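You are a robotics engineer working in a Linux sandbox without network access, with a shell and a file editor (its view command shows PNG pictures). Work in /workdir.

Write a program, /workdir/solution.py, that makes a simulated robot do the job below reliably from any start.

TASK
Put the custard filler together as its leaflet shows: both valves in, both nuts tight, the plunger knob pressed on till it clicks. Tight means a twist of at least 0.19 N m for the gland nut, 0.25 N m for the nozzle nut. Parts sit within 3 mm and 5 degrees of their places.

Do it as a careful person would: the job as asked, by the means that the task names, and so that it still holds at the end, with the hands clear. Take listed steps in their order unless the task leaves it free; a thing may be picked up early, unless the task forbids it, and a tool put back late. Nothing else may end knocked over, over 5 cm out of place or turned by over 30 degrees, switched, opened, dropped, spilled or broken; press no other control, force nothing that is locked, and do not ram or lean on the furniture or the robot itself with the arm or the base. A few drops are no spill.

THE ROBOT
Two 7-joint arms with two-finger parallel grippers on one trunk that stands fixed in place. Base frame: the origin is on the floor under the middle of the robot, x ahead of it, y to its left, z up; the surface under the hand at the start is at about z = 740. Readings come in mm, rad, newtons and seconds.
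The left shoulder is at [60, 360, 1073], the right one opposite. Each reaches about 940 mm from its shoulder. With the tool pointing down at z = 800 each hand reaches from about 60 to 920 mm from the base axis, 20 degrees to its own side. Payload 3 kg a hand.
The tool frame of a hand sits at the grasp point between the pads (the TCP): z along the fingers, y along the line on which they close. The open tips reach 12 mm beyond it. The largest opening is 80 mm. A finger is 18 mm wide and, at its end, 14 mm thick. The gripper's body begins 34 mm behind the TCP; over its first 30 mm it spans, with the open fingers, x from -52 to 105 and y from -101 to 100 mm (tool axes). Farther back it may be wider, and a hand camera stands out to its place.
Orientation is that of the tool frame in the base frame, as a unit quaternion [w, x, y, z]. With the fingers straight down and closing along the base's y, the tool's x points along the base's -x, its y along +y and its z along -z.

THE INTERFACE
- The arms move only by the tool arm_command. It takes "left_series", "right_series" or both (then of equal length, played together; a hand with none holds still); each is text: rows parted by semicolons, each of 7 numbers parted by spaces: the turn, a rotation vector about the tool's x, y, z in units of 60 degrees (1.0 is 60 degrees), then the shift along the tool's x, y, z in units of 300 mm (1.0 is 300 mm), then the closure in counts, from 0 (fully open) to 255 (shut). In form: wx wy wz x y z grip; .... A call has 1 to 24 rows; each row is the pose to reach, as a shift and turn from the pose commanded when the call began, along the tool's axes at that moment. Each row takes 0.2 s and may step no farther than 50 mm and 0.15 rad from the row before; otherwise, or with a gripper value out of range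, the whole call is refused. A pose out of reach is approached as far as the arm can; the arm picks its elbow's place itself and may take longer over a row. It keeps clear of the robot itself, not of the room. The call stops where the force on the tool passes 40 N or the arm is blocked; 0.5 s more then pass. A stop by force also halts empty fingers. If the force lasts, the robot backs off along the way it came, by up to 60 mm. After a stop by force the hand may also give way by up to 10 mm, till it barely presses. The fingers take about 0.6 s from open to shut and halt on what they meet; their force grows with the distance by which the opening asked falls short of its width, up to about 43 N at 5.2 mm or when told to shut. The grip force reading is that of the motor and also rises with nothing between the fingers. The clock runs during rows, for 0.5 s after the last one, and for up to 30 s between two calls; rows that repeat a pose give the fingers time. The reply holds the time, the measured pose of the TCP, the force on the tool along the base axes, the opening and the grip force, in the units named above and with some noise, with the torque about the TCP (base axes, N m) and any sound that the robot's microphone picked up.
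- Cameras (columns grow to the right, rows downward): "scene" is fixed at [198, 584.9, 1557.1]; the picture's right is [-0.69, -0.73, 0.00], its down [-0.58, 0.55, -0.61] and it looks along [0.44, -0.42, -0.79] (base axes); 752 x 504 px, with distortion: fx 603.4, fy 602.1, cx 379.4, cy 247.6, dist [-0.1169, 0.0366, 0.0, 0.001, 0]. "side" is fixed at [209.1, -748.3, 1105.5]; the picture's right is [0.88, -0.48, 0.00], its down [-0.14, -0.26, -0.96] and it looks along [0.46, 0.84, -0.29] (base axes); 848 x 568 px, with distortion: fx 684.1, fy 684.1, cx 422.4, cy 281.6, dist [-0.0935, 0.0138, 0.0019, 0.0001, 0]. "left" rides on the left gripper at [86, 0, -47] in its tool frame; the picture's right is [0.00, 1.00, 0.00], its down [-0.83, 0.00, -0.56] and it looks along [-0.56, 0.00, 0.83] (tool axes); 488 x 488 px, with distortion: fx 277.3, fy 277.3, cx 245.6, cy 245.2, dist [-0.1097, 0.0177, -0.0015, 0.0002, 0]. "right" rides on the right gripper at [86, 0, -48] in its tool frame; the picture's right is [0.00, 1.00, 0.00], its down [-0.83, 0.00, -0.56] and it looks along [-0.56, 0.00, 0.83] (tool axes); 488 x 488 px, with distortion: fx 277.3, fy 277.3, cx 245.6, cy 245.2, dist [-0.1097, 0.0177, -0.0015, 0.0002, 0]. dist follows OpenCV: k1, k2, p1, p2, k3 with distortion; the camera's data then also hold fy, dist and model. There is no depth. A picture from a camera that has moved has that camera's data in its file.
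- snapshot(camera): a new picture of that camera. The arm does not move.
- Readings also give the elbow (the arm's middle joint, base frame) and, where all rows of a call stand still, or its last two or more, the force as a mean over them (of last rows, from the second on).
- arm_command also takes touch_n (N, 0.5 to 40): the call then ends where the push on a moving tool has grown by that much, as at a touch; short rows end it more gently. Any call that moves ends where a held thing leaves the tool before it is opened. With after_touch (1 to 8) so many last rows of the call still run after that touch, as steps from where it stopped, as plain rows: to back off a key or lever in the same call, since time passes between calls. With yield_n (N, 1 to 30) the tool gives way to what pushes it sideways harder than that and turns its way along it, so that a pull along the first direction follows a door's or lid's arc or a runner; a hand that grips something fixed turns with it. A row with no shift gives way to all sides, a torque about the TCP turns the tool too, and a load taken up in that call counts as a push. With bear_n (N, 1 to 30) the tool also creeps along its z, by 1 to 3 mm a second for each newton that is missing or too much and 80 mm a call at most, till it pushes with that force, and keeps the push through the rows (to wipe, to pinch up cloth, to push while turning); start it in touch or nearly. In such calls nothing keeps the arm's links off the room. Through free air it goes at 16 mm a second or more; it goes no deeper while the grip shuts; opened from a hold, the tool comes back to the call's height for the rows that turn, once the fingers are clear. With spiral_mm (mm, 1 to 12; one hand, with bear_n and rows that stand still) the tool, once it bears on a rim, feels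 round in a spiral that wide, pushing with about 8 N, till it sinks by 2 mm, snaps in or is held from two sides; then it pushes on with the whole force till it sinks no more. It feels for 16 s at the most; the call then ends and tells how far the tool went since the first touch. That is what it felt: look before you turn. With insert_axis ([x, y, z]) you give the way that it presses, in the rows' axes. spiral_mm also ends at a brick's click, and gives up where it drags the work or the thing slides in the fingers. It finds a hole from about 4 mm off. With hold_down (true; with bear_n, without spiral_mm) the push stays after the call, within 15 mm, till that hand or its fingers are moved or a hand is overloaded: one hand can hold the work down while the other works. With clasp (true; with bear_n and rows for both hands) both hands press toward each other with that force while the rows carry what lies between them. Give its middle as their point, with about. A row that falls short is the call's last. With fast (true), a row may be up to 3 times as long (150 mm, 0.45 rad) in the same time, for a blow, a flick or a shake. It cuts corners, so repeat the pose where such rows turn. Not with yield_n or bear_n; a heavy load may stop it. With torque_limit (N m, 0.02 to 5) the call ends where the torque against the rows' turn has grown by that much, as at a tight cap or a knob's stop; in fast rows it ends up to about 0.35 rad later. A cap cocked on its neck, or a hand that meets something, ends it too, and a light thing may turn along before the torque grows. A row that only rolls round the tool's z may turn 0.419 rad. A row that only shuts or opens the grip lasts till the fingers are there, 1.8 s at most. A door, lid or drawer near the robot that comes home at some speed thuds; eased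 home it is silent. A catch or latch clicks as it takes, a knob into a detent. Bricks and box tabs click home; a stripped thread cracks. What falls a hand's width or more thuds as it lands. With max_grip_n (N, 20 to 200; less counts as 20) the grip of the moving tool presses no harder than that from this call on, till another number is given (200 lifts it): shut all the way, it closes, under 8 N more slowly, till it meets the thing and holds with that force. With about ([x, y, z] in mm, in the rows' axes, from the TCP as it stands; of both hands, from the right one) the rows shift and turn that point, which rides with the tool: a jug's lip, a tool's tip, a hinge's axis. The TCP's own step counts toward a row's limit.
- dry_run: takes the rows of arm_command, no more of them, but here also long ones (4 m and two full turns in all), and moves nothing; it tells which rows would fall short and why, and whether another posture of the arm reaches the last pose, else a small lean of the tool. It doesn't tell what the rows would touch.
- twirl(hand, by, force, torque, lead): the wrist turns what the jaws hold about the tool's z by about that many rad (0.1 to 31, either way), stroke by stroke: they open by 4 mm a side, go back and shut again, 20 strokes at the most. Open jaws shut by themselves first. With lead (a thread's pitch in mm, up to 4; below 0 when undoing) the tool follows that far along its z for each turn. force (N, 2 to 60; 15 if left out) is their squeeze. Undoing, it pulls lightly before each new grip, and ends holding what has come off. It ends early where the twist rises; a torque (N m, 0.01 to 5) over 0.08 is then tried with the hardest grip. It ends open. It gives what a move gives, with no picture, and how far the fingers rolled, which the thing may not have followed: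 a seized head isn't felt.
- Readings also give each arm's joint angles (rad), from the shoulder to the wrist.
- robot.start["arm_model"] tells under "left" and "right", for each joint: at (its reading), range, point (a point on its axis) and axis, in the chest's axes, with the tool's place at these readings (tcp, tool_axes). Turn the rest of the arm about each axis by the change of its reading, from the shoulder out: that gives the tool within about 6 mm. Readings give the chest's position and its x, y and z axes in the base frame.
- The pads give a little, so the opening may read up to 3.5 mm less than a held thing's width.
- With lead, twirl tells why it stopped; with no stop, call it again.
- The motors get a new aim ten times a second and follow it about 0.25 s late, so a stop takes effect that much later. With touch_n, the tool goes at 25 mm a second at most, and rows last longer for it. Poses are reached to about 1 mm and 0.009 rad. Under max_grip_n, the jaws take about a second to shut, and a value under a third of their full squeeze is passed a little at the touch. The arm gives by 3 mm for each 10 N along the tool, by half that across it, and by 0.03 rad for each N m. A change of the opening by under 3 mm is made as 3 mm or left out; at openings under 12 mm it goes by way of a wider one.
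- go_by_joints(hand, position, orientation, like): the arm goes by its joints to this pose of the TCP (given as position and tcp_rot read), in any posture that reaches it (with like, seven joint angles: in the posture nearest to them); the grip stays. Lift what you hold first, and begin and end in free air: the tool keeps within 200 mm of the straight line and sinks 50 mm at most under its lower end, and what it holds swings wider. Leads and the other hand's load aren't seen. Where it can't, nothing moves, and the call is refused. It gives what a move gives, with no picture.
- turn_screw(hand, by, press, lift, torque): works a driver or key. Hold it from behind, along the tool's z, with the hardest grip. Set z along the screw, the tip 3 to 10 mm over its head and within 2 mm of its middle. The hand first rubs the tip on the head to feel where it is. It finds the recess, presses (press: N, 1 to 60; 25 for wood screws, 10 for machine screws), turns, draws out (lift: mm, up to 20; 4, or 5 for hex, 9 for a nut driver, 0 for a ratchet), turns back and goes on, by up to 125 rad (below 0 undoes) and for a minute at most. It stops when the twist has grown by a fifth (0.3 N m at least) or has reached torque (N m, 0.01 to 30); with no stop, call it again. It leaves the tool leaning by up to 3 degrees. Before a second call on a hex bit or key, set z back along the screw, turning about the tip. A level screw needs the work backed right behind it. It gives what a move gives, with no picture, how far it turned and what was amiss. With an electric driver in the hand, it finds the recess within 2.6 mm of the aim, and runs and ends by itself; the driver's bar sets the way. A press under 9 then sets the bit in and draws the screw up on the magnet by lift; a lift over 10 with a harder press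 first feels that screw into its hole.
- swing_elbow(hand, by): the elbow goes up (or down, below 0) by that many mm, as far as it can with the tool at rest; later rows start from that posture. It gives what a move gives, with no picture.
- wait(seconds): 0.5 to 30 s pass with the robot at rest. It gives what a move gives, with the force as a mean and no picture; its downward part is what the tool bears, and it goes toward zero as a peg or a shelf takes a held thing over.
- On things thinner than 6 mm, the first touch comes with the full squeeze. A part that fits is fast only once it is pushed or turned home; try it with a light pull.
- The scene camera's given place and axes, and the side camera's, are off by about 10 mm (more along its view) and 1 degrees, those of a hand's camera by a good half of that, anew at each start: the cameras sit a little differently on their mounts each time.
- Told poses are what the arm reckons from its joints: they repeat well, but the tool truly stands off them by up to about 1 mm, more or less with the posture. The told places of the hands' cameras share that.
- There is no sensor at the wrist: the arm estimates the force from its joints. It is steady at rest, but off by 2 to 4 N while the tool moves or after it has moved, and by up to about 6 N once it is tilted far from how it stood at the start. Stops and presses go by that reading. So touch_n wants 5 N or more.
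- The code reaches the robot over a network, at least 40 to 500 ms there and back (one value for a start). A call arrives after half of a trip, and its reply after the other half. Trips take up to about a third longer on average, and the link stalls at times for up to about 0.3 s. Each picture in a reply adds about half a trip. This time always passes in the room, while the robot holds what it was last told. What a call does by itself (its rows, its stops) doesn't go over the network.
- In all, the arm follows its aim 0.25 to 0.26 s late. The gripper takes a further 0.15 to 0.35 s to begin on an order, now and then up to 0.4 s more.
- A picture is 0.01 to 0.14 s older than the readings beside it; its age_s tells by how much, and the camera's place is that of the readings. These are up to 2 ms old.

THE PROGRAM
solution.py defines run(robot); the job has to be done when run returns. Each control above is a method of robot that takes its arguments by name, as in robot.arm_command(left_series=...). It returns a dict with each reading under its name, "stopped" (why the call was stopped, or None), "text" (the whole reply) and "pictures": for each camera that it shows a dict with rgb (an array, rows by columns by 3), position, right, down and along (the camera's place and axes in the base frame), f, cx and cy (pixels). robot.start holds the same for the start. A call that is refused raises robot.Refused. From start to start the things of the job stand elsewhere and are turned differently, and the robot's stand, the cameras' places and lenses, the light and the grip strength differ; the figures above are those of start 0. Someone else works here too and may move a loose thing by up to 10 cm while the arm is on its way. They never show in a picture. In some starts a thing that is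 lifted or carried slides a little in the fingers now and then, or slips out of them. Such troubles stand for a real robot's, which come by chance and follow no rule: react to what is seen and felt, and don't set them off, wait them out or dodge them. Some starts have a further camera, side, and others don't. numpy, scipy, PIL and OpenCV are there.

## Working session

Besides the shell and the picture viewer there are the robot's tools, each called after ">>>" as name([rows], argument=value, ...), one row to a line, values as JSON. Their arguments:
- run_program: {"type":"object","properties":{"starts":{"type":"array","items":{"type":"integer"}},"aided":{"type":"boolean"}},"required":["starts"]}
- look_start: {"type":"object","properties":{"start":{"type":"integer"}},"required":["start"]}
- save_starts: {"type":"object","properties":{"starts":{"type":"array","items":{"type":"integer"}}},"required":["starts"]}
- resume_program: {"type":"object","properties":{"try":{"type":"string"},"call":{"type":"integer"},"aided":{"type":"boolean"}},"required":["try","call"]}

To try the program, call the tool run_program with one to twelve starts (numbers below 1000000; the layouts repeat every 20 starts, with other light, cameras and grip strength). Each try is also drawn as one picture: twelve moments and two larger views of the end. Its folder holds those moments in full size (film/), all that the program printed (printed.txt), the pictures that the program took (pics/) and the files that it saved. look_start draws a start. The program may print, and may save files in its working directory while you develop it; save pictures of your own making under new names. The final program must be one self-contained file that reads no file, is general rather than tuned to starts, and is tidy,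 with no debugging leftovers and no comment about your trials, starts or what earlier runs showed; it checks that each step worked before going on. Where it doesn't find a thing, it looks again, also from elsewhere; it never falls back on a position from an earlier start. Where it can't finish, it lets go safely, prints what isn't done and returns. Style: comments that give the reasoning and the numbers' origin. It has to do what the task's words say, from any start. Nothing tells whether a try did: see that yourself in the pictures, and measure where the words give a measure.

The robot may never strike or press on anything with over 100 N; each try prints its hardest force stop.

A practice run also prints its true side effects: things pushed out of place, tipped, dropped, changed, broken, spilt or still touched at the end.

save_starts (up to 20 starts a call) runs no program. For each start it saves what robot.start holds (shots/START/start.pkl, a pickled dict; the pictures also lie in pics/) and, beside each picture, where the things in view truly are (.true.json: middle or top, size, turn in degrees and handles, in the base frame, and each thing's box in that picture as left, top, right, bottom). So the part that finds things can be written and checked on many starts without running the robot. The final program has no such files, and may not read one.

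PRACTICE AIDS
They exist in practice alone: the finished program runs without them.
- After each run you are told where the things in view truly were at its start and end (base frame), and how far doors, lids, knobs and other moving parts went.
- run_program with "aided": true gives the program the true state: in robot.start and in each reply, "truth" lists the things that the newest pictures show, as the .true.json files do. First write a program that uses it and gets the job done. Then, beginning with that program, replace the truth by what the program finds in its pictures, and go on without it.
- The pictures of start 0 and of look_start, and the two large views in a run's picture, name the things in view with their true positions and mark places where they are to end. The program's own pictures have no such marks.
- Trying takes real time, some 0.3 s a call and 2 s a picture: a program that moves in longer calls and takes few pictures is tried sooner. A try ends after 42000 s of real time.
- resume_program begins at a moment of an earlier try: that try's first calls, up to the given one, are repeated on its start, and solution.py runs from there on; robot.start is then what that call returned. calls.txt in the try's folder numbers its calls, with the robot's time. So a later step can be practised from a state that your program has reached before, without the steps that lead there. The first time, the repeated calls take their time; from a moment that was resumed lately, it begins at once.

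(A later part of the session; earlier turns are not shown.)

```bash
cd /workdir && cat src/55_plan.py && cat src/50_scene.py
```

```text
# ---------------------------------------------------------------- grasps

# Where each part can be gripped: from and to what height, and the diameter there.
GRIPS = {VALVE: [(9, 33, 11.5), (2, 7.5, 24.7)], NOZZLE: [(52, 77, 8.2), (10.5, 25, 23.4)],
         NOZZLE_NUT: [(0.5, 16.5, 46.4)], PLUNGER: [(68, 99, 11.7), (20, 50, 11.7), (3, 18, 25.8)],
         GLAND_NUT: [(0.5, 16.5, 46.2)], COLLAR: [(0.5, 14.5, 24.6)], KNOB: [(18, 28, 43.1)],
         HOPPER: [(100, 131, 57.8), (66, 100, 57.8), (33, 66, 57.8), (1, 18, 46.8)],
         LID: [(11.5, 27.5, 19.3), (6.5, 11.5, 58.9)]}
LEANS = np.r_[0, np.outer((10, 20, 30, 40, 50, 58, 66, 74, 90, 105, 120, 135, 150, 162), (-1, 1)).ravel(), 180] * DEG
PAD_MIDDLE, PAD_HALF = np.array([0, 0, 2.0]), np.array([9.0, 10.0])
PICK_PLAY, RELEASE_PLAY = (16.0, 9.0), 8.0  # how much wider than the part the fingers open

Grasp = collections.namedtuple("Grasp", "cost lean pose width")  # pose: of the tool in the part's frame
Plan = collections.namedtuple("Plan", "cost arm grasp frame opening")


def spins(step=15):
    return np.array([pose(axes=turn(UP * angle * DEG)) for angle in np.arange(0, 360, step)])


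def grip_pose(height, lean, across=0.0):
    """The tool in a part's frame, leaning against its axis, with the pads' middle at some height."""
    axes = tool_axes(0, lean)
    return pose((across, 0, height) - axes @ PAD_MIDDLE, axes)


@functools.cache
def grasps(shape, zone, lean, fine=1):
    """Ways to hold a part by one zone at one lean, with its axis between the pads; the best first."""
    low, high, width = zone
    ways = []
    heights = np.arange(high + 6, low - 4, -(high - low) / 7 / fine)
    # Near the pads' tips, which alone get down to a thin, lying part, each mm counts for the hold.
    for across, height in itertools.product(np.union1d(np.arange(-9, 9.1, 3 / fine), (-8, -7, 7, 8)), heights):
        frame = grip_pose(height, lean, across)
        # The hold is the length of the line of contact, which counts less near a pad's border.
        contact = within(frame, UP * np.arange(low, high, 0.5)[:, None]) - PAD_MIDDLE
        hold = 0.5 * ramp((PAD_HALF - np.abs(contact[:, ::2])).min(1), 0, 4).sum()
        if hold > 3:
            ways.append(Grasp(12 / min(hold, 13) + 0.01 * abs(across) + 1.5 * min(abs(lean), 1), lean, frame, width))
    gaps = box_gaps(np.array([way.pose for way in ways]), hand_boxes(width + 4, BODY_MARGIN), shape.cloud)
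    return sorted((way for way, gap in zip(ways, gaps) if gap >= LEAST_GAP), key=lambda way: way.cost)


def levelled(frame):
    """A part's pose, turned about its own axis so that its y is level."""
    across = unit(np.cross(UP, frame[:3, 2]) + (0, 1e-6, 0))
    return pose(frame[:3, 3], Rotation.from_matrix(
        np.column_stack([np.cross(across, frame[:3, 2]), across, frame[:3, 2]])).as_matrix())


def tightness(gaps):
    """The cost of passing close by something."""
    return np.where(gaps >= LEAST_GAP, 3 / np.maximum(gaps, LEAST_GAP) + ramp(gaps, 12, 0), np.inf)


class Site:
    """A pose at which a part is picked up or put down, with the costs of the hand's ways round it."""

    def __init__(self, scene, arm, part, frame, drops=(0,)):
        self.scene, self.arm, self.part, self.drops = scene, arm, part, np.array(drops)
        self.frames = levelled(frame) @ spins()
        self.obstacles = scene.obstacles(carry(frame, part.shape.middle), 230, part)
        self.everything = np.vstack([self.obstacles, carry(frame, part.shape.cloud)])

    def strains(self, tools):
        """Costs for each of some tool poses in the part's frame and each spin, there and 100 mm higher."""
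        frames = (self.frames @ np.array(tools)[:, None]).reshape(-1, 4, 4)
        costs = np.full(len(frames), np.inf)
        # The fingers have to point downward and close about level.
        usable = (frames[:, 2, 2] < -0.25) & (np.abs(frames[:, 2, 1]) < 0.5)
        if usable.any():
            low = frames[usable]
            strain = self.scene.strain(self.arm, np.vstack([low, shifted(low, UP * 100)]), self.part)
            costs[usable] = strain.reshape(2, -1).max(0) + 1 + low[:, 2, 2] + np.abs(low[:, 2, 1])
            costs[usable] += 0.05 * np.abs(wrap(tool_angles(low)[:, 0] - self.arm.kinematics.azimuth(low[:, :3, 3])))
        return costs.reshape(len(tools), -1)

    def open_above(self, frame, boxes):
        """Whether the hand can come straight down to a pose, or has to pass something that overhangs."""
        way = np.array([shifted(frame, UP * lift) for lift in (8, 16, 28, 44, 64)])
        return box_gaps(way, boxes, self.everything).min() > 0.5

    def best(self, tool, opening, strains):
        """The cost, tool pose and height of letting go for the best spin of one grasp."""
        usable = np.isfinite(strains)
        frames, boxes = self.frames[usable] @ tool, hand_boxes(opening, BODY_MARGIN)
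        best = np.inf, None, None
        for drop in self.drops if usable.any() else ():
            gaps = self.scene.gaps(shifted(frames, UP * drop), boxes, self.obstacles)
            costs = strains[usable] + tightness(gaps) + 0.4 * drop
            if costs.min() < best[0] and self.open_above(shifted(frames[costs.argmin()], UP * drop), boxes):
                best = costs.min(), frames[costs.argmin()], drop
            if gaps.max() > 4:
                break
        return best


def plan_transfer(scene, arms, part, target, drops=(0,)):
    """The best way for an arm to take a part from where it rests to a target pose, or None."""
    kinds = list(itertools.product(GRIPS[part.shape], LEANS))
    typical = [grip_pose((low + high) / 2, lean) for (low, high, _), lean in kinds]
    faces = [part.pose]
    if part.shape is COLLAR:  # it fits either way up
        faces.append(part.pose @ pose(UP * COLLAR.height, turn((math.pi, 0, 0))))
    options = []
    for arm, face in itertools.product(arms, faces):
        sites = Site(scene, arm, part, face), Site(scene, arm, part, target, drops)
        for kind, *strains in zip(kinds, *(site.strains(typical) for site in sites)):
            least = sum(strain.min() for strain in strains)
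            if np.isfinite(least):
                options += [(way.cost + least, way, sites, strains) for way in grasps(part.shape, *kind)]
    best = Plan(np.inf, None, None, None, None)
    for least, way, (source, goal), (picking, placing) in sorted(options, key=lambda option: option[0]):
        if least + 1 >= best.cost:
            break
        for penalty, play in enumerate(PICK_PLAY):
            cost, frame, _ = source.best(way.pose, way.width + play, picking)
            cost += way.cost + penalty
            if cost + placing.min() < best.cost:
                cost += goal.best(way.pose, way.width + RELEASE_PLAY, placing)[0]
                if cost < best.cost:
                    best = Plan(cost, source.arm, way, frame, way.width + play)
                break
    return best if best.arm else None


def plan_strokes(scene, arms, nut, seat):
    """The arm, the grasp, and the first angle and the span of the best stroke round a nut; or None.

    The nozzle's tip has to pass beside the palm, so the hand leans on its nut, and then the
    barrel leaves it as little as 10 degrees to turn in when it has to lean that way for reach.
    """
    step = 2
    frames = seat @ spins(step)
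    obstacles = scene.obstacles(seat[:3, 3], 170, nut)
    core = scene.obstacles(seat[:3, 3], 20, nut)  # stands the same way to the hand at any angle
    best = np.inf, None
    for lean in np.array([0, 10, -10, 20, -22, -26, -30, -36, -44]) * DEG:
        if 1.5 * abs(lean) + 3 > best[0]:
            break
        strains = [scene.strain(arm, frames @ grip_pose(12, lean), nut) for arm in arms]
        reached = np.isfinite(strains).any(0)
        for way in grasps(nut.shape, GRIPS[nut.shape][0], lean, 2) if reached.any() else ():
            boxes = hand_boxes(way.width + RELEASE_PLAY, BODY_MARGIN)
            if way.cost + 2 > best[0] or scene.gaps(frames[:1] @ way.pose, boxes, core)[0] < LEAST_GAP:
                continue
            gaps = np.zeros(len(frames))
            gaps[reached] = scene.gaps(frames[reached] @ way.pose, boxes, obstacles)
            for arm, strain in zip(arms, strains):
                costs = np.tile(strain + 0.5 * tightness(gaps), 2)
                for span in (8, 10, 12, 14, 18, 24, 32, 44, 60, 80, 104, 136):
                    worst = np.lib.stride_tricks.sliding_window_view(costs, span // step + 1).max(1)
                    cost = way.cost + worst.min() + 120 / span
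                    if cost < best[0]:
                        best = cost, (arm, way, (worst.argmin() * step + span) * DEG, span * DEG)
    return best[1]


# ---------------------------------------------------------------- the table and what is on it

BODY_MARGIN = 1.0  # the gripper's body is known less exactly than its fingertips
LEAST_GAP = 1.5
FAR_GAP = 30.0  # gaps are not measured beyond this
MOVED_BY = 100.0  # how far someone may shift a thing unseen
CLOTH_HEIGHT = 55.0  # of a crumpled napkin; taken for anything unknown that covers the table


def box_gaps(frames, boxes, points):
    """For each tool pose, the least distance between the tool's boxes and some points."""
    frames, boxes = frames.astype(np.float32), boxes.astype(np.float32)
    local = (points.astype(np.float32) - frames[:, None, :3, 3]) @ frames[:, :3, :3]
    low, high = boxes[:, 0].min(0) - FAR_GAP, boxes[:, 1].max(0) + FAR_GAP
    which, index = np.nonzero((local[..., 2] < high[2]) & (local[..., 0] > low[0]) & (np.abs(local[..., 1]) < high[1]))
    near, gaps = local[which, index].T.copy(), np.full(len(frames), FAR_GAP ** 2, np.float32)
    squares = [sum(np.maximum(np.maximum(a - p, p - b), 0) ** 2 for p, a, b in zip(near, *bounds)) for bounds in boxes]
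    np.minimum.at(gaps, which, np.min(squares, axis=0))
    return np.sqrt(gaps)


class Scene:
    def __init__(self, views, cameras):
        self.base = find_base(views, cameras=cameras)
        self.leaflet = find_leaflet(views, [self.base])
        self.furniture = [self.leaflet, *find_boards(views, [self.base, self.leaflet])]
        self.top, self.covered = find_table(views)
        self.parts, self.mounted = [], []
        x, y, z = np.moveaxis(within(self.leaflet.pose, PLAN + UP * TABLE), -1, 0)
        known = (np.abs(x) < 290) & (z < 30) | (np.abs(within(self.base.pose, PLAN)[..., :2]) < (170, 110)).all(2)
        # Narrow patches are only places that the hopper has hidden; the others' fringes are blurred.
        cloth = cv2.dilate(cv2.erode(self.covered & cv2.erode(self.top, disc(20)) & ~known, disc(48)), disc(32))
        self.cloth = PLAN[::2, ::2][cloth[::2, ::2] > 0] + UP * (TABLE + CLOTH_HEIGHT)
        in_reach = np.hypot(PLAN[..., 0] - 60, np.abs(PLAN[..., 1]) - 360) < 920  # of a shoulder
        self.area = cv2.dilate(self.top, disc(8)) * (1 - 0.65 * self.covered) * in_reach

    def things(self, *without):
        return [t for t in (self.base, *self.furniture, *self.parts) if t not in without and not t.lost]

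    def ground(self, points, margin=0.0):
        """The height of the table or board under each point."""
        boards = [(np.abs(within(t.pose, points)[..., :2]) < BOARD_HALF + margin).all(-1)
                  for t in self.furniture if t.shape is BOARD]
        return TABLE + BOARD.height * np.any(boards, axis=0)

    def obstacles(self, place, reach, *without):
        """Points on all that stands within reach of a place."""
        points = np.vstack([self.cloth] + [carry(t.pose, t.shape.cloud) for t in self.things(*without)])
        return points[np.linalg.norm(points[:, :2] - place[:2], axis=1) < reach]

    def gaps(self, frames, boxes, obstacles):
        """How far the hand stays from the obstacles and the table at each pose."""
        tips = corners(boxes) @ frames[:, :3, :3].swapaxes(1, 2)
        tips += frames[:, None, :3, 3]
        gaps = np.minimum((tips[..., 2] - self.ground(tips, 2)).min(1), FAR_GAP)
        near = gaps > 0
        if near.any():
            obstacles = obstacles[obstacles[:, 2] > tips[near, :, 2].min() - FAR_GAP]
            gaps[near] = np.minimum(gaps[near], box_gaps(frames[near], boxes, obstacles))
        return gaps

    def strain(self, arm, frames, *without):
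        """The arm's strain at each pose; infinite also where the wrist or forearm would touch."""
        joints, strain = arm.kinematics.solve(frames)
        for setback in arm.setbacks:
            change = inverse(setback) @ frames
            near = np.linalg.norm(frames[:, :2, 3] - setback[:2, 3], axis=1) < 30
            strain += near * ramp(np.linalg.norm(rotvec(change[:, :3, :3]), axis=1), 30 * DEG, 5 * DEG)
        centres, radii = arm.kinematics.balls(joints)
        tall = self.obstacles(frames[0, :3, 3], np.inf, *without)
        gaps = cKDTree(tall[tall[:, 2] > TABLE + 25][::3]).query(centres, distance_upper_bound=100)[0]
        gaps = np.minimum(gaps, centres[..., 2] - TABLE - BOARD.height) - radii
        return np.where(gaps.min(1) > 5, strain, np.inf)

    def passable(self, arm, path):
        """Whether a path clears everything, also if someone has shifted one of the tall things."""
        boxes = arm.boxes()
        tips = corners(boxes) @ path[:, :3, :3].swapaxes(1, 2) + path[:, None, :3, 3]
        for thing in self.things(arm.load, *self.furniture):
            near = np.linalg.norm(tips[..., :2] - thing.middle[:2], axis=2) < thing.shape.size + MOVED_BY
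            if (near & (tips[..., 2] < carry(thing.pose, thing.shape.cloud)[:, 2].max() + 12)).any():
                return False
        return self.gaps(path, boxes, self.obstacles(path[0, :3, 3], np.inf, arm.load)).min() > 20

    def find(self, shape, views, levels, area=1):
        """The best guess for a part that rests at one of some heights above the table."""
        others = self.things()
        part = search(shape, views, others, self.area * area, levels)
        # Shadows can pull a fit a few degrees askew; on level ground the true tilt is known.
        level = np.ptp(self.ground(carry(part.pose, shape.cloud))) == 0
        change = min(np.array([0, 180, *[LYING[shape]] * int(level)]) * DEG - part.tilt, key=abs)
        if not part.match or abs(change) > (11 if level else 4.5) * DEG:
            return part
        pivot, near = carry(part.pose, shape.thickest), best_views(views, part.middle, 6, others)
        frame = pose(pivot, turn(unit(np.cross(UP, part.axis)) * change)) @ pose(-pivot) @ part.pose
        settled = Thing(shape, frame, part.match)
        refine(settled, near, others, (3, 3, 1, 0.0001, 0.0001, 1), (4, 3, 2, 2))
        alike = likeness(settled, near, others)[0] > part.match - 0.03
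        return settled if alike or abs(change) < 4.5 * DEG else part

    def move(self, thing, frame):
        """Note a thing's new pose. What is mounted on the base goes with it."""
        for part in self.mounted if thing is self.base else ():
            part.pose = frame @ inverse(thing.pose) @ part.pose
        thing.pose = frame

    @contextlib.contextmanager
    def supposing(self, thing, frame):
        before, thing.pose = thing.pose, frame
        yield
        thing.pose = before

    def free_spots(self, near, count=5):
        """Places on bare, level wood with the most room round them, close to a given one."""
        taken = self.covered | (self.top == 0)
        points = np.vstack([carry(t.pose, t.shape.pieces[0].rings[:, :3] if t.shape is BOARD else t.shape.cloud)
                            for t in self.things()])
        cells = ((points[:, :2] - PLAN[0, 0, :2]) / CELL).round().astype(int)
        taken[tuple(cells[((cells >= 0) & (cells < taken.shape)).all(1)].T)] = 1
        room = cv2.distanceTransform(np.uint8(taken == 0), cv2.DIST_L2, 5) * CELL
        merit = np.minimum(room, 75) - np.linalg.norm((PLAN[..., :2] - near) * (0.15, 0.07), axis=2)
        places = [PLAN[cell] for cell in peaks(merit, 100, count) if room[cell] > 40]
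        return [place + UP * self.ground(place) for place in places]
```

```bash
cd /workdir && sed -n 1,320p src/60_job.py
```

```text
# ---------------------------------------------------------------- the job

INLET, BARREL, OUTLET = -82.0, 0.0, 82.0  # along the base
THREAD_LEAD = 2.0  # each nut sinks by 6 mm in three turns

# The leaflet's steps. A part goes in at a port. Heights are those of its foot above the table, and
# follow from the shapes: rest is where it stops under its push (N), and home where it ends after its
# finish. Where the fingers have no room, it may be let go from one of the drops above its rest.
Step = collections.namedtuple("Step", "shape port rest home push drops finish", defaults=((0,), None))
STEPS = (
    Step(VALVE, INLET, 48.3, 48.3, 20, (0, 3, 6, 9), "press"),
    Step(VALVE, OUTLET, 48.3, 48.3, 20, (0, 3, 6, 9), "press"),
    Step(NOZZLE, OUTLET, 63.6, 63.6, 10),
    Step(NOZZLE_NUT, OUTLET, 66.5, 60.5, 8, (0, 3, 6, 9), "screw"),
    Step(PLUNGER, BARREL, 48.3, 48.3, 12, (0, 4, 8)),
    Step(GLAND_NUT, BARREL, 107.4, 101.5, 8, (0, 3), "screw"),
    Step(COLLAR, BARREL, 118.5, 118.5, 8, (0, 3, 6)),
    Step(KNOB, BARREL, 134.7, 133.7, 10, (0,), "press"),
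    Step(HOPPER, INLET, 49.7, 49.7, 18),
    Step(LID, INLET, 174.5, 174.5, 16))
# How far above its rest the hand may stop with a part that is in its port, rather than on the rim.
# A valve may stick on its way in, and a thread may draw its nut a few mm out of the fingers.
PROUD = collections.defaultdict(lambda: 3.0, {VALVE: 18, KNOB: 5, NOZZLE_NUT: 5, GLAND_NUT: 5})
# Where to try next, along and across the pads, after landing on a rim. The ports leave about 1.5 mm of play.
ASIDES = np.array([(0, 0), (2.2, 0), (-2.2, 0), (0, 1.8), (0, -1.8), (4, 0), (-4, 0)])
TIPPING = {LID: (68,), KNOB: (100,)}  # let go at these tilts, they tip over toward upright
TWIST = 0.42  # N m; the larger twist asked for is 0.25, and the reading is off by up to 0.15

# Camera places (x, y to the arm's side), headings (to that side) and pitches that cover the table.
SURVEY = ((560, 500, -90, -25), (720, 400, -150, -25), (600, 280, -90, -25), (690, 90, -130, -25),
          (480, 100, -40, -20), (480, 330, 0, -10))
SURVEY_HEIGHT = 1100.0  # the fingertips then pass over the leaflet, the tallest thing
CAMERA_PLACE, CAMERA_LOOK = np.array([86, 0, -47.0]), unit([-0.563, 0, 0.826])  # in the tool frame
LAID_OUT, FALLEN = (0, 10), (0, 10, 21, 48)  # parts rest on table or board; fallen ones also on the base
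MOST_MOVES, MOST_REPEATS = 60, 9  # for one step, and of one kind of trouble in it


def lookout(place, distance, heading, pitch):
    """The tool pose at which the camera looks at a place from a distance."""
    axes = tool_axes(heading, pitch)
    return pose(place - axes @ (CAMERA_PLACE + distance * CAMERA_LOOK), axes)


def believable(thing, views=6):
    """Whether a match is good enough. Bright steel mirrors the table and never matches as well as paint."""
    return thing.match > (0.45 if thing.shape in (NOZZLE, PLUNGER) else 0.55) * views / (views + 0.3)


def apart(one, other, at=(0, 0, 0)):
    """The distance between two poses at a point of theirs, and the angle between their z axes."""
    return np.linalg.norm(carry(one, at) - carry(other, at)), math.acos(min(1, one[:3, 2] @ other[:3, 2]))


class Job:
    def __init__(self, robot):
        self.rig, self.scene = Rig(robot), None
        self.arms = self.rig.arms
        self.done = {}  # the part that each finished step has used
        self.set_aside = []
        self.vantages = []  # where the cameras have looked round from in this step
        self.rest = None  # where the part in hand is to be put down, if not in its seat
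        self.turned = collections.defaultdict(float)  # how far each nut has been screwed on

    def note(self, *words):  # dev
        pass  # dev
    # dev
    def seat(self, step, height):
        return self.scene.base.pose @ pose((step.port, 0, height))

    # ---- getting about

    def travel(self, arm, goal, descend=True):
        """Go up, across at the lowest height that is safe, and down to the goal (or stay up there)."""
        for other in self.arms:
            if other is not arm and not other.parked:
                self.park(other)
        if arm.jammed or arm.twist > 1.1 and not arm.load:
            self.park(arm)
        arm.parked, arm.errand = False, goal
        self.cross(arm, goal, descend)
        arm.lift_elbow()

    def park(self, arm):
        """Take a hand away to its side, where the arm also has room to regain its plain posture."""
        goal = pose((470, 540 * arm.sign, 1070), tool_axes(0))
        if arm.jammed:  # it has to go all the way by its joints, and may sink by 50 mm meanwhile
            goal = shifted(goal, UP * 50)
            arm.rise(goal[2, 3] - arm.pose[2, 3], 20)
            if arm.pose[2, 3] > goal[2, 3] - 60:
                arm.untwist(goal)
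            arm.jammed = False
        self.cross(arm, goal)
        if arm.twist > 0.4:
            arm.untwist(goal)
        arm.parked = True

    def cross(self, arm, goal, descend=True):
        start = arm.aim = arm.pose
        for height in np.arange(max(start[2, 3], goal[2, 3]), 1160, 10):
            first, last = (arm.drawn_in(shifted(end, UP * (height - end[2, 3])), np.inf) for end in (start, goal))
            across = arm.course(first, last)
            if self.scene is None or self.scene.passable(arm, np.array([first, *across])):
                break
        else:
            raise Trouble("there is no clear way")
        if apart(start, first)[0] > 1:
            arm.sweep(arm.line(start, first, 20))
        arm.sweep(across)
        if descend and apart(last, goal)[0] > 1:
            arm.sweep(arm.line(last, goal, 20))

    # ---- looking

    def survey(self):
        views = []
        for arm in self.arms:
            for x, y, heading, pitch in SURVEY:
                place = np.array([x, y * arm.sign, SURVEY_HEIGHT])
                with contextlib.suppress(Trouble):
                    self.travel(arm, lookout(place, 0, heading * arm.sign * DEG, pitch * DEG))
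                views.append(arm.look())
        return views

    def look_round(self, place, distance, arms=None):
        """About three views of a place, from well apart and from above all that may stand there.

        Slanted views show heights best, and a second look tells most when it is taken from elsewhere.
        """
        frames = np.array([lookout(place, distance + back, heading * DEG, pitch * DEG) for back in (0, 50)
                           for heading in range(0, 360, 15) for pitch in (18, 3, -12, -25)])
        (headings, pitches, _), heights, views = tool_angles(frames).T, frames[:, 2, 3] - TABLE, []
        eyes = frames[:, :3, 3] + frames[:, :3, :3] @ CAMERA_PLACE
        stale = np.sqrt(sum(ramp(np.linalg.norm(eyes - eye, axis=1), 90, 0) for eye in self.vantages) / 2)
        drawbacks = np.where(heights > 195, heights / 100 + 2.3 * np.abs(pitches - 3 * DEG) + stale, np.inf)
        for arm in arms or sorted(self.arms, key=lambda arm: arm.parked - arm.sign * place[1] / 150):
            gaps = self.scene.gaps(frames, arm.boxes(), self.scene.obstacles(place, np.inf))
            costs = self.scene.strain(arm, frames) + np.where(gaps > 25, drawbacks, np.inf)
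            while len(views) < 3 and np.isfinite(costs.min()):
                frame, between = frames[costs.argmin()], np.abs(wrap(headings - headings[costs.argmin()]))
                costs += np.where(between < 25 * DEG, np.inf, 3 * ramp(between, 110 * DEG, 25 * DEG))
                with contextlib.suppress(Trouble):
                    self.travel(arm, frame)
                    views.append(arm.look())
            if len(views) > 1:
                break
        self.vantages += [view.eye for view in views]
        return views

    def take_stock(self):
        """Find everything. The base, seen from all round, also tells how the cameras sit."""
        cameras = [arm.camera for arm in self.arms]
        for _ in range(3):
            views = self.survey()
            for camera in cameras:
                camera.mount = np.eye(4)
                camera.learn_tint(views)
            self.scene = Scene(views, cameras)
            for arm in reversed(self.arms):
                views += self.look_round(self.scene.base.middle, 235, [arm])
            self.scene = Scene(views, cameras)
            if believable(self.scene.base):
                break
        else:
            raise Trouble("the filler's base was not found")
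        # Plain colours first: once known, they no longer pass for the harder, grey parts.
        for shape in (LID, KNOB, NOZZLE_NUT, COLLAR, VALVE, VALVE, HOPPER, GLAND_NUT, PLUNGER, NOZZLE):
            part = self.hunt(shape, views, LAID_OUT)
            part.lost = not believable(part)
            self.scene.parts.append(part)

    def hunt(self, shape, views, levels):
        """Search the whole table for a part. A doubtful find gets a closer look, which adds to the views."""
        visited = []
        while True:
            part = self.scene.find(shape, views, levels)
            self.note("hunt", shape.name, part.middle, round(part.match, 2)) if part.match < SURE or visited else 0  # dev
            seen = any(np.linalg.norm(part.middle - place) < 60 for place in visited)
            if seen or len(visited) == 4 or not 0 < part.match < SURE:
                return part
            visited.append(part.middle)
            views += self.look_round(part.middle, 250)

    def find_again(self, thing, step=None):
        """Look for a thing round its last place, then all over the table; with a step, also in its seat."""
        scene, place = self.scene, np.r_[thing.middle[:2], TABLE + 20]
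        thing.lost = True
        if thing in scene.mounted:
            scene.mounted.remove(thing)
        by_seat = step and np.linalg.norm((place - self.seat(step, 0)[:3, 3])[:2]) < 100
        views = self.look_round(place, 270)
        for everywhere in (False, True):
            if everywhere:
                views += self.survey() + self.look_round(scene.base.middle, 235)
            found = step and (by_seat or everywhere) and self.seated(thing, step, views)
            if found and (step.finish or self.at_home(found, step)):
                scene.mounted.append(thing)
            elif thing is scene.base:
                found = find_base(views, scene.things(*scene.mounted))
            elif everywhere:
                found = self.hunt(thing.shape, views, FALLEN)
            else:
                found = scene.find(thing.shape, views, FALLEN, np.linalg.norm((PLAN - place)[..., :2], axis=2) < 200)
            self.note("guess", found.middle, round(found.match, 2))  # dev
            if believable(found, min(len(views), 6)):
                thing.lost, thing.confirmed = False, np.linalg.norm(found.middle - thing.middle) < 3
                scene.move(thing, found.pose)
                return
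        raise Trouble(f"the {thing.shape.name} is nowhere to be seen")

    def seated(self, part, step, views):
        """The part as the pictures show it, if it is so far in its port that it can be brought home."""
        shape, others, seat = part.shape, self.scene.things(part), self.seat(step, step.home)
        views = best_views(views, carry(seat, UP * (shape.height + 16)), 4, others)
        lifts, guesses = np.outer(np.arange(30), UP), []
        # A valve's short rim lets it stick askew in its bore; the other parts are held straight.
        tilts, slack = (np.arange(-9, 10, 3) * DEG, 0.05) if shape is VALVE else ([0], 0.01)
        for x, y in itertools.product(tilts, repeat=2):
            frame = seat @ pose(shape.thickest, turn((x, y, 0))) @ pose(-shape.thickest)
            match = likeness(Thing(shape, frame), views, others, lifts) - 0.004 * lifts[:, 2]
            guesses.append((match.max(), shifted(frame, lifts[match.argmax()])))
        found = Thing(shape, max(guesses, key=lambda guess: guess[0])[1], match=1.0)
        refine(found, views, others, (0.3, 0.3, 1, slack, slack, 0.01), pivot=shape.thickest)
        off = within(seat, found.middle) - shape.middle
        near = np.linalg.norm(off[:2]) < 4 and off[2] < step.rest - step.home + PROUD[shape] + 1.5
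        self.note("seated", shape.name, off, "tilt %.1f match %.2f" % (found.tilt / DEG, likeness(found, views, others)[0]), "axis", found.axis * 57.3, err(found), [v.shot for v in views])  # dev
        # A seated part has a likeness of 0.4 or more; the steel of an empty port gives up to about 0.25.
        return found if near and likeness(found, views, others)[0] > 0.32 else None

    def at_home(self, thing, step):
        """The task allows 3 mm and 5 degrees; a fit may be off by 2 degrees."""
        return apart(thing.pose, self.seat(step, step.home), thing.shape.middle)[0] < 3 and thing.tilt < 3 * DEG

    def follow(self, thing, *views):
        """Fit a resting thing afresh in new pictures; it is lost if they do not bear it out."""
        others = self.scene.things(thing)
        share = sum(view.share(thing, others) for view in views)
        if share < 0.25:
            return
        shifts = np.array(list(itertools.product(*[np.arange(-21, 22, 1.5)] * 2, [0])))
        match = likeness(thing, views, others, shifts) - 0.005 * np.linalg.norm(shifts, axis=1)
        shift, slack = shifts[match.argmax()], (3, 3, 0.05, 0.0005, 0.0005, 0.05)
        if thing is not self.scene.base:  # a small thing's distance shows poorly, so that is kept
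            sight = unit(thing.middle - views[0].eye)
            shift, slack = shift - sight * (shift @ sight), (0.15, 0.15, 0.15, 0.001, 0.001, 0.003)
        found = Thing(thing.shape, shifted(thing.pose, shift))
        refine(found, views, others, slack, (4, 3, 2, 2))
        # Bare wood gives a likeness of 0; glare can bring a true one down to 0.3.
        if np.linalg.norm(shift) < 5 and likeness(found, views, others)[0] > 0.24 * share / (share + 0.3):
            self.scene.move(thing, found.pose)
        elif not thing.confirmed:
            thing.lost = True
            raise Trouble(f"the {thing.shape.name} is not where it was")

    def follow_load(self, arm, view):
        """Fit the pose of the part in the fingers, which may have slid or turned between the pads."""
        part, others, axes = arm.load, self.scene.things(arm.load), arm.pose[:3, :3]
        pivot = UP * within(arm.held, PAD_MIDDLE)[2]
        sight = unit(part.middle - view.eye)
        across = [axes[:, 1], np.cross(axes[:, 1], sight)]
        shifts = np.array(list(itertools.product(np.arange(-2, 2.1, 0.5), repeat=2))) @ across
        match = likeness(part, [view], others, shifts) - 0.01 * np.linalg.norm(shifts, axis=1)
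        steady = Thing(part.shape, shifted(part.pose, shifts[match.argmax()]))
        refine(steady, [view], others, (0.2, 0.1, 0.1, 0.002, 0.004, 0.002), (3, 2, 2), axes, pivot)
        guesses = []
        shifts = np.array(list(itertools.product(range(-6, 7, 2), [0], range(-6, 15, 2)))) @ axes.T
        for tilt in np.arange(-60, 61, 5) * DEG:  # a long part held by its end may swing far
            guess = Thing(part.shape, arm.pose @ pose(PAD_MIDDLE, turn((0, tilt, 0))) @ pose(-PAD_MIDDLE) @ arm.held)
            match = likeness(guess, [view], others, shifts)
            guesses.append((match.max() - 0.05 * abs(tilt), shifted(guess.pose, shifts[match.argmax()])))
        slid = [Thing(part.shape, frame) for _, frame in sorted(guesses, key=lambda guess: -guess[0])[:2]]
        for guess in slid:
            refine(guess, [view], others, (3, 0.1, 3, 0.002, 0.1, 0.002), (5, 3, 2, 2), axes, pivot)
        for guess in (steady, *slid):
            guess.match = likeness(guess, [view], others)[0]
        # One picture tells depth poorly, so a slide is believed only if it fits clearly better.
        margin = 0.03 if arm.misses else 0.05
        best = max(steady, *slid, key=lambda guess: guess.match + margin * (guess is steady))
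        self.note('hyp', *[round(g.match, 2) for g in (steady, *slid)]) if max(g.match for g in slid) > steady.match + 0.02 else 0  # dev
        part.pose, part.match, arm.held = best.pose, best.match, inverse(arm.pose) @ best.pose

    def inspect(self, steps):
        """Those of some steps (each with its part) whose part is not seen at home, each with what is seen."""
        middle = np.mean([carry(self.seat(step, step.home), step.shape.middle) for step in steps], axis=0)
        amiss, nearest = steps, 200 if len(steps) == 1 else 270
        for distance in (nearest, nearest + 30):
            views = self.look_round(middle, distance)
            self.follow(self.scene.base, *views)
            seen = {step: self.seated(steps[step], step, views) for step in amiss}
            amiss = {step: thing for step, thing in seen.items() if not (thing and self.at_home(thing, step))}
            # A second look rules out glare, but a valve that seems askew is as well pressed again.
            if all(thing and thing.shape is VALVE for thing in amiss.values()):
                break
        return amiss

    # ---- handling

    def pick(self, part, plan):
        arm, planned = plan.arm, part.pose
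        self.travel(arm, shifted(plan.frame, UP * 85), descend=False)
        arm.set_opening(plan.opening)
        for lift in (35, 6):
            self.follow(part, arm.look())
            if apart(part.pose, planned, part.shape.middle)[0] > 4:
                raise Trouble(f"the {part.shape.name} has shifted")
            goal = part.pose @ inverse(planned) @ plan.frame
            if arm.creep(shifted(goal, UP * lift), 5.0):
                part.lost = True
                raise Trouble("the hand touched something on its way down")
        arm.settle(shifted(goal, UP * 6))
        if arm.creep(goal, 1.5):
            arm.rise(1.5)
        arm.set_opening(0)
        part.confirmed = False
        if not -5 < arm.width - plan.grasp.width < 2:
            part.lost = True
            arm.set_opening(plan.opening)
            raise Trouble(f"the fingers did not get hold of the {part.shape.name}")
        # The pads centre the part between them and set its axis in their plane.
```

```bash
cd /workdir && sed -n 320,620p src/60_job.py
```

```text
        # The pads centre the part between them and set its axis in their plane.
        held = inverse(arm.pose) @ goal @ inverse(plan.grasp.pose)
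        arm.held = shifted(inverse(plan.grasp.pose), (held[:3, 3] - inverse(plan.grasp.pose)[:3, 3]) * (1, 0, 1))
        arm.load, arm.load_width, arm.misses = part, arm.width, 0

    def aim(self, arm, target, drops=(0,)):
        """The best pose for the load at a target, given how it sits in the fingers, and the drop."""
        site, tool = Site(self.scene, arm, arm.load, target, drops), inverse(arm.held)
        _, frame, drop = site.best(tool, arm.load_width + RELEASE_PLAY + 1, site.strains([tool])[0])
        return None if frame is None else (frame @ arm.held, drop)

    def let_go(self, arm):
        part = arm.load
        arm.set_opening(arm.load_width + RELEASE_PLAY + 1)
        arm.rise(max(55, part.pose[2, 3] + part.shape.height + 30 - arm.pose[2, 3]))

    def insert(self, arm, step, target, drop):
        """Line the load up over its port, lower it until it rests, and let go."""
        scene, part = self.scene, arm.load
        target = inverse(scene.base.pose) @ target
        entry = scene.obstacles(self.seat(step, 0)[:3, 3], 31, part)[:, 2].max() - TABLE - step.rest
        along = unit(np.cross(UP, (scene.base.pose @ target @ inverse(arm.held))[:3, 1]))
        aside = ASIDES[arm.misses] @ [along, np.cross(UP, along)]

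        def tool(lift):
            return shifted(scene.base.pose @ target @ inverse(arm.held), aside + UP * lift)

        self.travel(arm, tool(entry + 35), descend=False)
        planned = tool(0)
        for lift in (entry + 12, entry + 4):
            view = arm.look()
            self.follow(scene.base, view)
            self.follow_load(arm, view)
            shift, tilt = apart(tool(0), planned)
            if shift > 4 or tilt > 4 * DEG:
                raise Trouble(f"the {part.shape.name} is not held as planned")
            if arm.creep(tool(lift), 4.0):
                arm.misses += 1
                raise Trouble(f"the {part.shape.name} touched something above its place")
        arm.settle(tool(entry + 4))
        short = arm.bear(tool(drop or -3)[2, 3], step.push) - tool(0)[2, 3]
        self.note("short", round(short - drop, 1), "drop", drop, "aside", arm.misses)  # dev
        if short > max(PROUD[part.shape], drop + 2.5):
            arm.misses += 1
            arm.rise(tool(entry + 12)[2, 3] - arm.aim[2, 3], 4)
            raise Trouble(f"the {part.shape.name} does not go in")
        self.let_go(arm)
        part.pose = self.seat(step, step.rest)
        scene.mounted.append(part)

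    def set_down(self, arm):
        """Put the load down on the table: where it was planned to rest, or else wherever it can."""
        part, planned, self.rest = arm.load, [self.rest] * (self.rest is not None), None
        rests = [*planned, *self.resting_places(part), *self.resting_places(part, (part.tilt / DEG,))]
        aims = (self.aim(arm, rest, drops) for drops in ((0,), (3, 6, 10), (20, 40)) for rest in rests)
        target, drop = next(filter(None, aims), (None, None))
        if target is None:
            raise Trouble(f"there is nowhere to put the {part.shape.name}")

        def tool(lift):
            return shifted(target, UP * (drop + lift)) @ inverse(arm.held)

        self.travel(arm, tool(40), descend=False)
        self.follow_load(arm, arm.look())
        if arm.creep(tool(6), 4.0):
            raise Trouble(f"the {part.shape.name} touched something above the table")
        arm.settle(tool(6))
        arm.bear(tool(0 if drop else -2)[2, 3], 5)
        self.let_go(arm)
        part.lost = True

    def press(self, part, step):
        """Push a part home with the shut fingertips, and draw its top upright if it was seen askew.

        The knob is home once it has clicked.
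        """
        def clicked():
            return part.shape is KNOB and any("snap" in sound or "click" in sound for sound in self.rig.sounds)

        tools = []
        for lean in LEANS[np.abs(LEANS) < 35 * DEG]:
            axes = tool_axes(0, lean)
            tools.append(pose(UP * part.shape.height - axes @ (9 * np.sign(lean), 0, 12.1), axes))
        options = []
        for arm in self.arms:
            site = Site(self.scene, arm, part, self.seat(step, step.home))
            for rank, (tool, strains) in enumerate(zip(tools, site.strains(tools))):
                cost, frame, _ = site.best(tool, 0, strains)
                options.append((cost + 0.3 * rank + arm.parked, arm, frame))
        _, arm, frame = min(options, key=lambda option: option[0])
        if frame is None:
            raise Trouble(f"the {part.shape.name} is out of reach")
        askew = part.axis * (1, 1, 0) * (part.shape.height - part.shape.thickest[2])
        askew = unit(askew) * min(np.linalg.norm(askew), 3.5)  # the bore leaves no room for more
        frame = inverse(self.scene.base.pose) @ shifted(frame, askew)
        self.travel(arm, shifted(self.scene.base.pose @ frame, UP * 45), descend=False)
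        self.follow(self.scene.base, arm.look())
        arm.set_opening(0)
        frame = self.scene.base.pose @ frame
        if not arm.creep(shifted(frame, UP * 8), 4.0):
            arm.settle(shifted(frame, UP * 8))
        force = 36 if part.shape is KNOB else 30  # push fits take up to about 25 N; a call stops at 40 N
        short = arm.bear(frame[2, 3] - 4, force, clicked, -askew) - frame[2, 3]
        self.note("pressed", round(short, 1), self.rig.sounds)  # dev
        arm.rise(60)
        if abs(short) > 3 or part.shape is KNOB and not clicked():
            part.lost = True
            raise Trouble(f"the {part.shape.name} has not gone home")
        return True

    def screw(self, nut, step):
        """Turn a nut down in strokes, by a turn at the most. Returns whether it is tight.

        It is once the twist has stopped the hand, and stops it again at once after a new grip.
        Well before the thread's end, it takes more stops in a row to rule out a wrong reading.
        """
        plan = plan_strokes(self.scene, self.arms, nut, self.seat(step, step.home))
        if plan is None:
            raise Trouble(f"there is no room to turn the {nut.shape.name}")
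        arm, way, first, span = plan
        opening, pause = way.width + RELEASE_PLAY, self.turned[nut] + 2 * math.pi
        thread = (step.rest - step.home) / THREAD_LEAD * 2 * math.pi

        def tool(angle, sink=0.0):
            left = max(0, thread - self.turned[nut] - angle) * THREAD_LEAD / (2 * math.pi)
            return self.seat(step, step.home + left - sink) @ pose(axes=turn(UP * (first - angle))) @ way.pose

        self.travel(arm, shifted(tool(0), UP * 60), descend=False)
        arm.set_opening(opening)
        self.follow(self.scene.base, arm.look())
        if arm.creep(tool(0)):
            nut.lost = True
            raise Trouble("the hand touched something on its way down")
        stops, tight = 0, False
        while not tight and (stops or self.turned[nut] < pause):
            arm.settle(tool(0))
            arm.set_opening(0)
            before, width = arm.pose, arm.width
            if abs(width - way.width) > 3:
                nut.lost = True
                arm.set_opening(opening)
                raise Trouble(f"the fingers did not get hold of the {nut.shape.name}")
            # Slowly near the thread's end: the stop comes late, and the base turns along till then.
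            angles = [0.0]
            while angles[-1] < span:
                near = self.turned[nut] + angles[-1] > thread - 0.4
                angles.append(min(span, angles[-1] + (0.035 if near else 0.12)))
            stop = arm.play([tool(angle, 0.5) for angle in (*angles[1:], span)], torque_limit=TWIST)
            angle = -rotvec(arm.pose[:3, :3] @ before[:3, :3].T)[2]
            self.note("stroke", round((self.turned[nut] + angle) / DEG), round(angle / DEG), "stop" if stop else "", width, arm.read("contact_force"), arm.read("torque")[2])  # dev
            arm.set_opening(opening)
            self.turned[nut] += angle
            stops = (stops + 1 if angle < 15 * DEG else 1) if stop else 0
            tight = stops >= (2 if self.turned[nut] > thread - 0.5 else 4)
            if not tight:
                back = np.linspace(angle, 0, math.ceil(abs(angle) / 0.11) + 1)[1:]
                arm.play([spun(tool(0), self.seat(step, 0)[:3, 3], -k) for k in (*back, 0)])
        arm.rise(70)
        nut.pose = tool(0) @ inverse(way.pose)
        if not tight and self.turned[nut] > thread + 3 * math.pi:
            raise Trouble(f"the {nut.shape.name} does not get tight")
        return tight

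    # ---- planning the moves

    def route(self, part, step):
        """A grasp that takes a part to its seat, or else to a place on the table from which one does."""
        seat = self.seat(step, step.rest)
        plan = plan_transfer(self.scene, self.arms, part, seat, step.drops)
        if plan:
            return plan, None
        first_move = None  # a part on its head may need more: the one that leaves it most upright
        for rest in self.resting_places(part) if self.in_reach(part) else ():
            plan = plan_transfer(self.scene, self.arms, part, rest)
            gain = part.tilt - math.acos(rest[2, 2]) > 30 * DEG or np.linalg.norm(rest[:3, 3] - part.middle) > 90
            if plan and gain and not first_move:
                first_move = plan, rest
            with self.scene.supposing(part, rest):
                if plan and plan_transfer(self.scene, self.arms, part, seat, step.drops):
                    return plan, rest
        return first_move

    def in_reach(self, part):
        return plan_transfer(self.scene, self.arms, part, part.pose) is not None

    def plan(self, part, step):
        """Which part to take next, how, and where to rest it: the step's own, or one in its way."""
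        scene = self.scene
        route = self.route(part, step)
        if route:
            return part, *route
        loose = [other for other in scene.things(part, *scene.mounted) if other in scene.parts]
        for other in sorted(loose, key=lambda other: np.linalg.norm(other.middle - part.middle) - other.shape.height):
            with scene.supposing(other, shifted(other.pose, -UP * 500)):
                if not self.in_reach(part):
                    continue
            for rest in self.resting_places(other, (0,)):
                plan = plan_transfer(scene, self.arms, other, rest)
                with scene.supposing(other, rest):
                    if plan and self.route(part, step):
                        return other, plan, rest
        part.lost = True
        raise Trouble(f"no grasp takes the {part.shape.name} to its place")

    def resting_places(self, part, tilts=None):
        spots = self.scene.free_spots(np.array([580, 0.3 * part.middle[1]]))
        for tilt, spot in itertools.product(tilts or (0, *TIPPING.get(part.shape, ()), LYING[part.shape]), spots):
            for heading in (90, -90, 45, -45, 0) if tilt else (0,):
                axes = turn(UP * heading * DEG) @ turn([0, tilt * DEG, 0])
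                middle = (axes @ part.shape.middle) * (1, 1, 0)
                yield pose(spot - middle - UP * (part.shape.hull @ axes[2]).min(), axes)

    # ---- the steps

    def advance(self, part, step):
        """Do the next thing that a step needs. Returns whether the step is done."""
        scene, arm = self.scene, next((arm for arm in self.arms if arm.load), None)
        if scene.base.lost:
            if arm:  # the hands have to be free for looking
                self.set_down(arm)
            self.find_again(scene.base)
        elif arm:
            wanted = arm.load is part and self.rest is None and arm.misses < len(ASIDES)
            aim = wanted and self.aim(arm, self.seat(step, step.rest), step.drops)
            if aim:
                self.insert(arm, step, *aim)
            else:
                self.set_down(arm)
        elif part.lost:
            self.find_again(part, step)
        elif part not in scene.mounted:
            while self.set_aside:
                self.find_again(self.set_aside.pop())
            taken, plan, self.rest = self.plan(part, step)
            self.set_aside += [taken] * (taken is not part)
            self.pick(taken, plan)
        elif not step.finish or getattr(self, step.finish)(part, step):
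            part.pose = self.seat(step, step.home)
            amiss = self.inspect({step: part})
            if not amiss:
                return True
            if step.finish and amiss[step]:
                part.pose = amiss[step].pose
            else:
                part.lost = True
            raise Trouble(f"the {part.shape.name} does not sit in its place")
        return False

    def assemble(self):
        self.take_stock()
        for step in STEPS:
            # Of the two valves, each port takes the one on its own side.
            side = self.seat(step, 0)[1, 3] - self.scene.base.pose[1, 3]
            part = max((p for p in self.scene.parts if p.shape is step.shape and p not in self.scene.mounted),
                       key=lambda p: side * p.middle[1])
            troubles, self.vantages = collections.Counter(), []
            for arm in self.arms:
                arm.setbacks.clear()
            for _ in range(MOST_MOVES):
                try:
                    if self.advance(part, step):
                        break
                except (Trouble, self.rig.robot.Refused) as trouble:
                    troubles[str(trouble)] += 1
                    if troubles[str(trouble)] > MOST_REPEATS:
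                        raise
                    for arm in self.arms:  # a trouble that keeps coming is next met with the hand turned otherwise
                        arm.setbacks += [arm.errand] * (troubles[str(trouble)] > 2 and not arm.parked)
                    print(f"Trying again: {trouble}.")
            else:
                raise Trouble(f"the {step.shape.name} could not be fitted")
            self.done[step] = part
        # Valves, plunger and the hopper's rim are covered by now; they were seen at home after their steps.
        in_sight = {step: part for step, part in self.done.items() if step.shape not in (VALVE, PLUNGER, HOPPER)}
        for step in self.inspect(in_sight):
            del self.done[step]

    def withdraw(self):
        """Put down what a hand still holds, and take both hands away."""
        for arm in sorted(self.arms, key=lambda arm: arm.parked):
            for _ in range(3):
                with contextlib.suppress(Trouble, self.rig.robot.Refused):
                    if arm.load:
                        self.set_down(arm)
                    if not arm.parked:
                        self.park(arm)


def run(robot):
    job = Job(robot)
    try:
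        job.assemble()
    except Exception as trouble:  # whatever has gone wrong, the hands still have to let go and get clear
        print(f"Giving up: {trouble}.")
    job.withdraw()
    left = [step.shape.name for step in STEPS if step not in job.done]
    print(f"Not done: {', '.join(left)}." if left else "The custard filler is put together.")
```

```bash
cd /workdir && cat dev/t46.py && grep -i -E "fail|none|timeout" st/a1.txt st/a2.txt | head -20; cat fin.py; cat dev/res.py
```

```text
# fallen parts that have rolled: can the planner get them home?  t46.py tag seed seed ...
exec(open('/workdir/dev/t11.py').read().split("if __name__")[0])
import signal
def h(*a): raise TimeoutError
signal.signal(signal.SIGALRM,h)
CASES=[(0,104),(1,104),(2,102),(2,102),(3,0),(3,90),(3,180),(4,95),(4,95),(5,0),(5,90),(5,180),(6,90),(6,0),(7,62),(7,180),(8,90),(8,90),(9,0),(9,139)]
def setup(seed):
    rng=np.random.default_rng(seed); i,tilt=CASES[seed%len(CASES)]; s=rng.integers(100,120)
    job=job_of(s); sc=job.scene
    for k,step in enumerate(STEPS):
        side=job.seat(step,0)[1,3]-sc.base.pose[1,3]
        part=max((p for p in sc.parts if p.shape is step.shape and p not in sc.mounted),key=lambda p:side*p.middle[1])
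        if k==i: break
        part.pose=job.seat(step,step.home); sc.mounted.append(part)
    tree=cKDTree(np.vstack([carry(t.pose,t.shape.cloud) for t in sc.things(part) if t.shape is not BOARD]+[sc.cloth-UP*45]))
    home=part.middle
    def at(place,axes):
        f=pose(place-axes@part.shape.middle,axes); pts=carry(f,part.shape.cloud); g=sc.ground(place)
        f=shifted(f,UP*(g-pts[:,2].min())); pts=carry(f,part.shape.cloud); cell=tuple(((place[:2]-PLAN[0,0,:2])/CELL).astype(int))
        x,y,z=within(sc.leaflet.pose,pts).T
        ok=(pts[:,2]>sc.ground(pts)-0.01).all() and tree.query(pts)[0].min()>1.5 and 0<cell[0]<len(sc.top) and sc.top[cell] and np.abs(within(sc.base.pose,place)[:2]/(122,58)).max()>1 and not ((np.abs(x)<212)&(z<1)).any()
        return f if ok else None
    while True:
        t=rng.random()*(rng.random()<0.4); place=home*(1-t)+t*sc.base.middle+rng.normal(0,30,3); place[2]=0
        a=rng.uniform(0,6.3); axes=turn(UP*a)@turn([0,tilt*DEG,0]); f=at(place,axes)
        if f is not None: break
    way=turn(UP*(a+rng.choice([-1,1])*math.pi/2+rng.normal(0,0.4)))[:,0]
    for _ in range(int(rng.exponential(55)/2)):
        place=place+2*way; g=at(place,axes)
        if g is None: break
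        f=g
    part.pose=f
    return job,part,step,f'{seed} s{s} {part.shape.name} {tilt} at {part.middle[:2].round()} axis {part.axis.round(1)} base {within(sc.base.pose,part.middle)[:2].round()}'
def settle(sc,taken):
    if taken.shape in TIPPING and abs(taken.tilt/DEG-TIPPING[taken.shape][0])<1:
        to=0 if taken.shape is LID else 62*DEG; m=taken.middle; ax=turn(unit(np.cross(UP,taken.axis))*(to-taken.tilt))@taken.pose[:3,:3]
        f=pose(m-ax@taken.shape.middle,ax); taken.pose=shifted(f,UP*(sc.ground(m)-carry(f,taken.shape.hull)[:,2].min()))
def trial(seed):
    job,part,step,text=setup(seed); sc=job.scene; w=''; t0=time.process_time()
    signal.alarm(150)
    try:
        for _ in range(6):
            taken,plan,rest=job.plan(part,step); w+=('A' if taken is not part else 'v' if rest is not None else '')+f'{plan.grasp.lean/DEG:.0f} '
            if rest is None: break
            taken.pose=rest; settle(sc,taken)
        else: w+='FAIL loops'
    except (Trouble,TimeoutError) as e: signal.alarm(0); w+=f'FAIL {type(e).__name__} reach {job.in_reach(part)}'
    signal.alarm(0)
    return text+' : '+w+'(%.0fs)'%(time.process_time()-t0)
if __name__=='__main__':
    for seed in map(int,sys.argv[1:]): print(trial(seed),flush=True)
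st/a1.txt:1 s109 valve 104 at [ 658. -195.] axis [-0.5  0.8 -0.2] base [ -20. -299.] : v105 v-135 v-135 FAIL TimeoutError reach True(151s)
st/a1.txt:20 s117 valve 104 at [582. -31.] axis [-0.3  0.9 -0.2] base [ 10. -76.] : FAIL Trouble reach False(32s)
st/a1.txt:47 s101 plunger 95 at [913. 260.] axis [ 0.  -1.  -0.1] base [ 81. 265.] : FAIL Trouble reach False(2s)
st/a1.txt:68 s109 plunger 95 at [778. 165.] axis [ 0.9 -0.3 -0.1] base [-6. 80.] : FAIL Trouble reach False(12s)
st/a1.txt:140 s112 valve 104 at [953. 125.] axis [-1.   0.2 -0.2] base [-159.  145.] : FAIL Trouble reach False(2s)
st/a2.txt:212 s100 collar 90 at [516. -32.] axis [ 1. -0.  0.] base [81. 76.] : FAIL Trouble reach False(20s)
st/a2.txt:261 s109 valve 104 at [ 713. -171.] axis [-0.5  0.8 -0.2] base [  26. -261.] : v105 v-135 v-135 FAIL TimeoutError reach True(148s)
st/a2.txt:281 s110 valve 104 at [564. 273.] axis [-0.8 -0.6 -0.2] base [-147.  244.] : v-105 v105 v105 FAIL TimeoutError reach True(149s)
st/a2.txt:286 s106 nozzle nut 180 at [673.  22.] axis [-0.  0. -1.] base [ -9. -83.] : FAIL TimeoutError reach True(150s)
st/a2.txt:300 s100 valve 104 at [ 599. -125.] axis [-1.   0.1 -0.2] base [-21. 147.] : FAIL Trouble reach False(18s)
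st/a2.txt:366 s100 nozzle nut 180 at [ 588. -116.] axis [ 0. -0. -1.] base [ -8. 141.] : FAIL TimeoutError reach True(147s)
# builds the final file: the sources without development lines
import glob
text = ''.join(open(p).read() for p in sorted(glob.glob('/workdir/src/*.py')))
lines = ['' if l.strip() == '# dev' else l for l in text.split('\n') if not l.endswith('  # dev') or l.strip() == '# dev']
open('/workdir/solution.py', 'w').write('\n'.join(lines))
print(len(lines), 'lines; too long:', [k + 1 for k, l in enumerate(lines) if len(l) > 120])

# ---- resume harness
def restore(robot, folder, call, mounted=0):
    robot = Spy(robot)
    R = pickle.load(open(f'/workdir/runs/{folder}/views.pkl', 'rb')); d = pickle.load(open(f'/workdir/runs/{folder}/scene.pkl', 'rb'))
    if 'arm_model' not in robot.start:
        robot.start = dict(robot.start, arm_model=pickle.load(open('/workdir/data/s104.pkl', 'rb'))['model'])
    job = Job(robot); sc = job.scene = Scene.__new__(Scene)
    rec = [r for r in R if r['call'] >= call][0]
    things = [Thing(globals()[t[0]], t[1]) for t in rec['things']]
    sc.base, sc.furniture, sc.parts = things[0], things[1:6], things[6:]; sc.leaflet = sc.furniture[0]
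    for k in ('top', 'covered', 'cloth', 'area'): setattr(sc, k, d[k])
    sc.mounted = [p for p in sc.parts if np.abs(within(sc.base.pose, p.pose[:3, 3])[1]) < 5 and np.abs(within(sc.base.pose, p.pose[:3, 3])[0]) < 90]
    for a, m in zip(job.arms, d['mounts']):
        a.camera.mount = m; a.opening = a.width; a.parked = abs(a.pose[1, 3]) > 530 and a.pose[2, 3] > 1060
    for a, w in zip(job.arms, d.get('woods', [np.float32([.25, -.32, 4.45])] * 2)): a.camera.wood = w
    robot.n = call
    return job
def true(job, name, cam='scene'):
    r = job.rig.robot.snapshot(camera=cam)
    return [(t['centre'], t['yaw'], t['tilt']) for t in r['truth'] if t['name'] == name]
```

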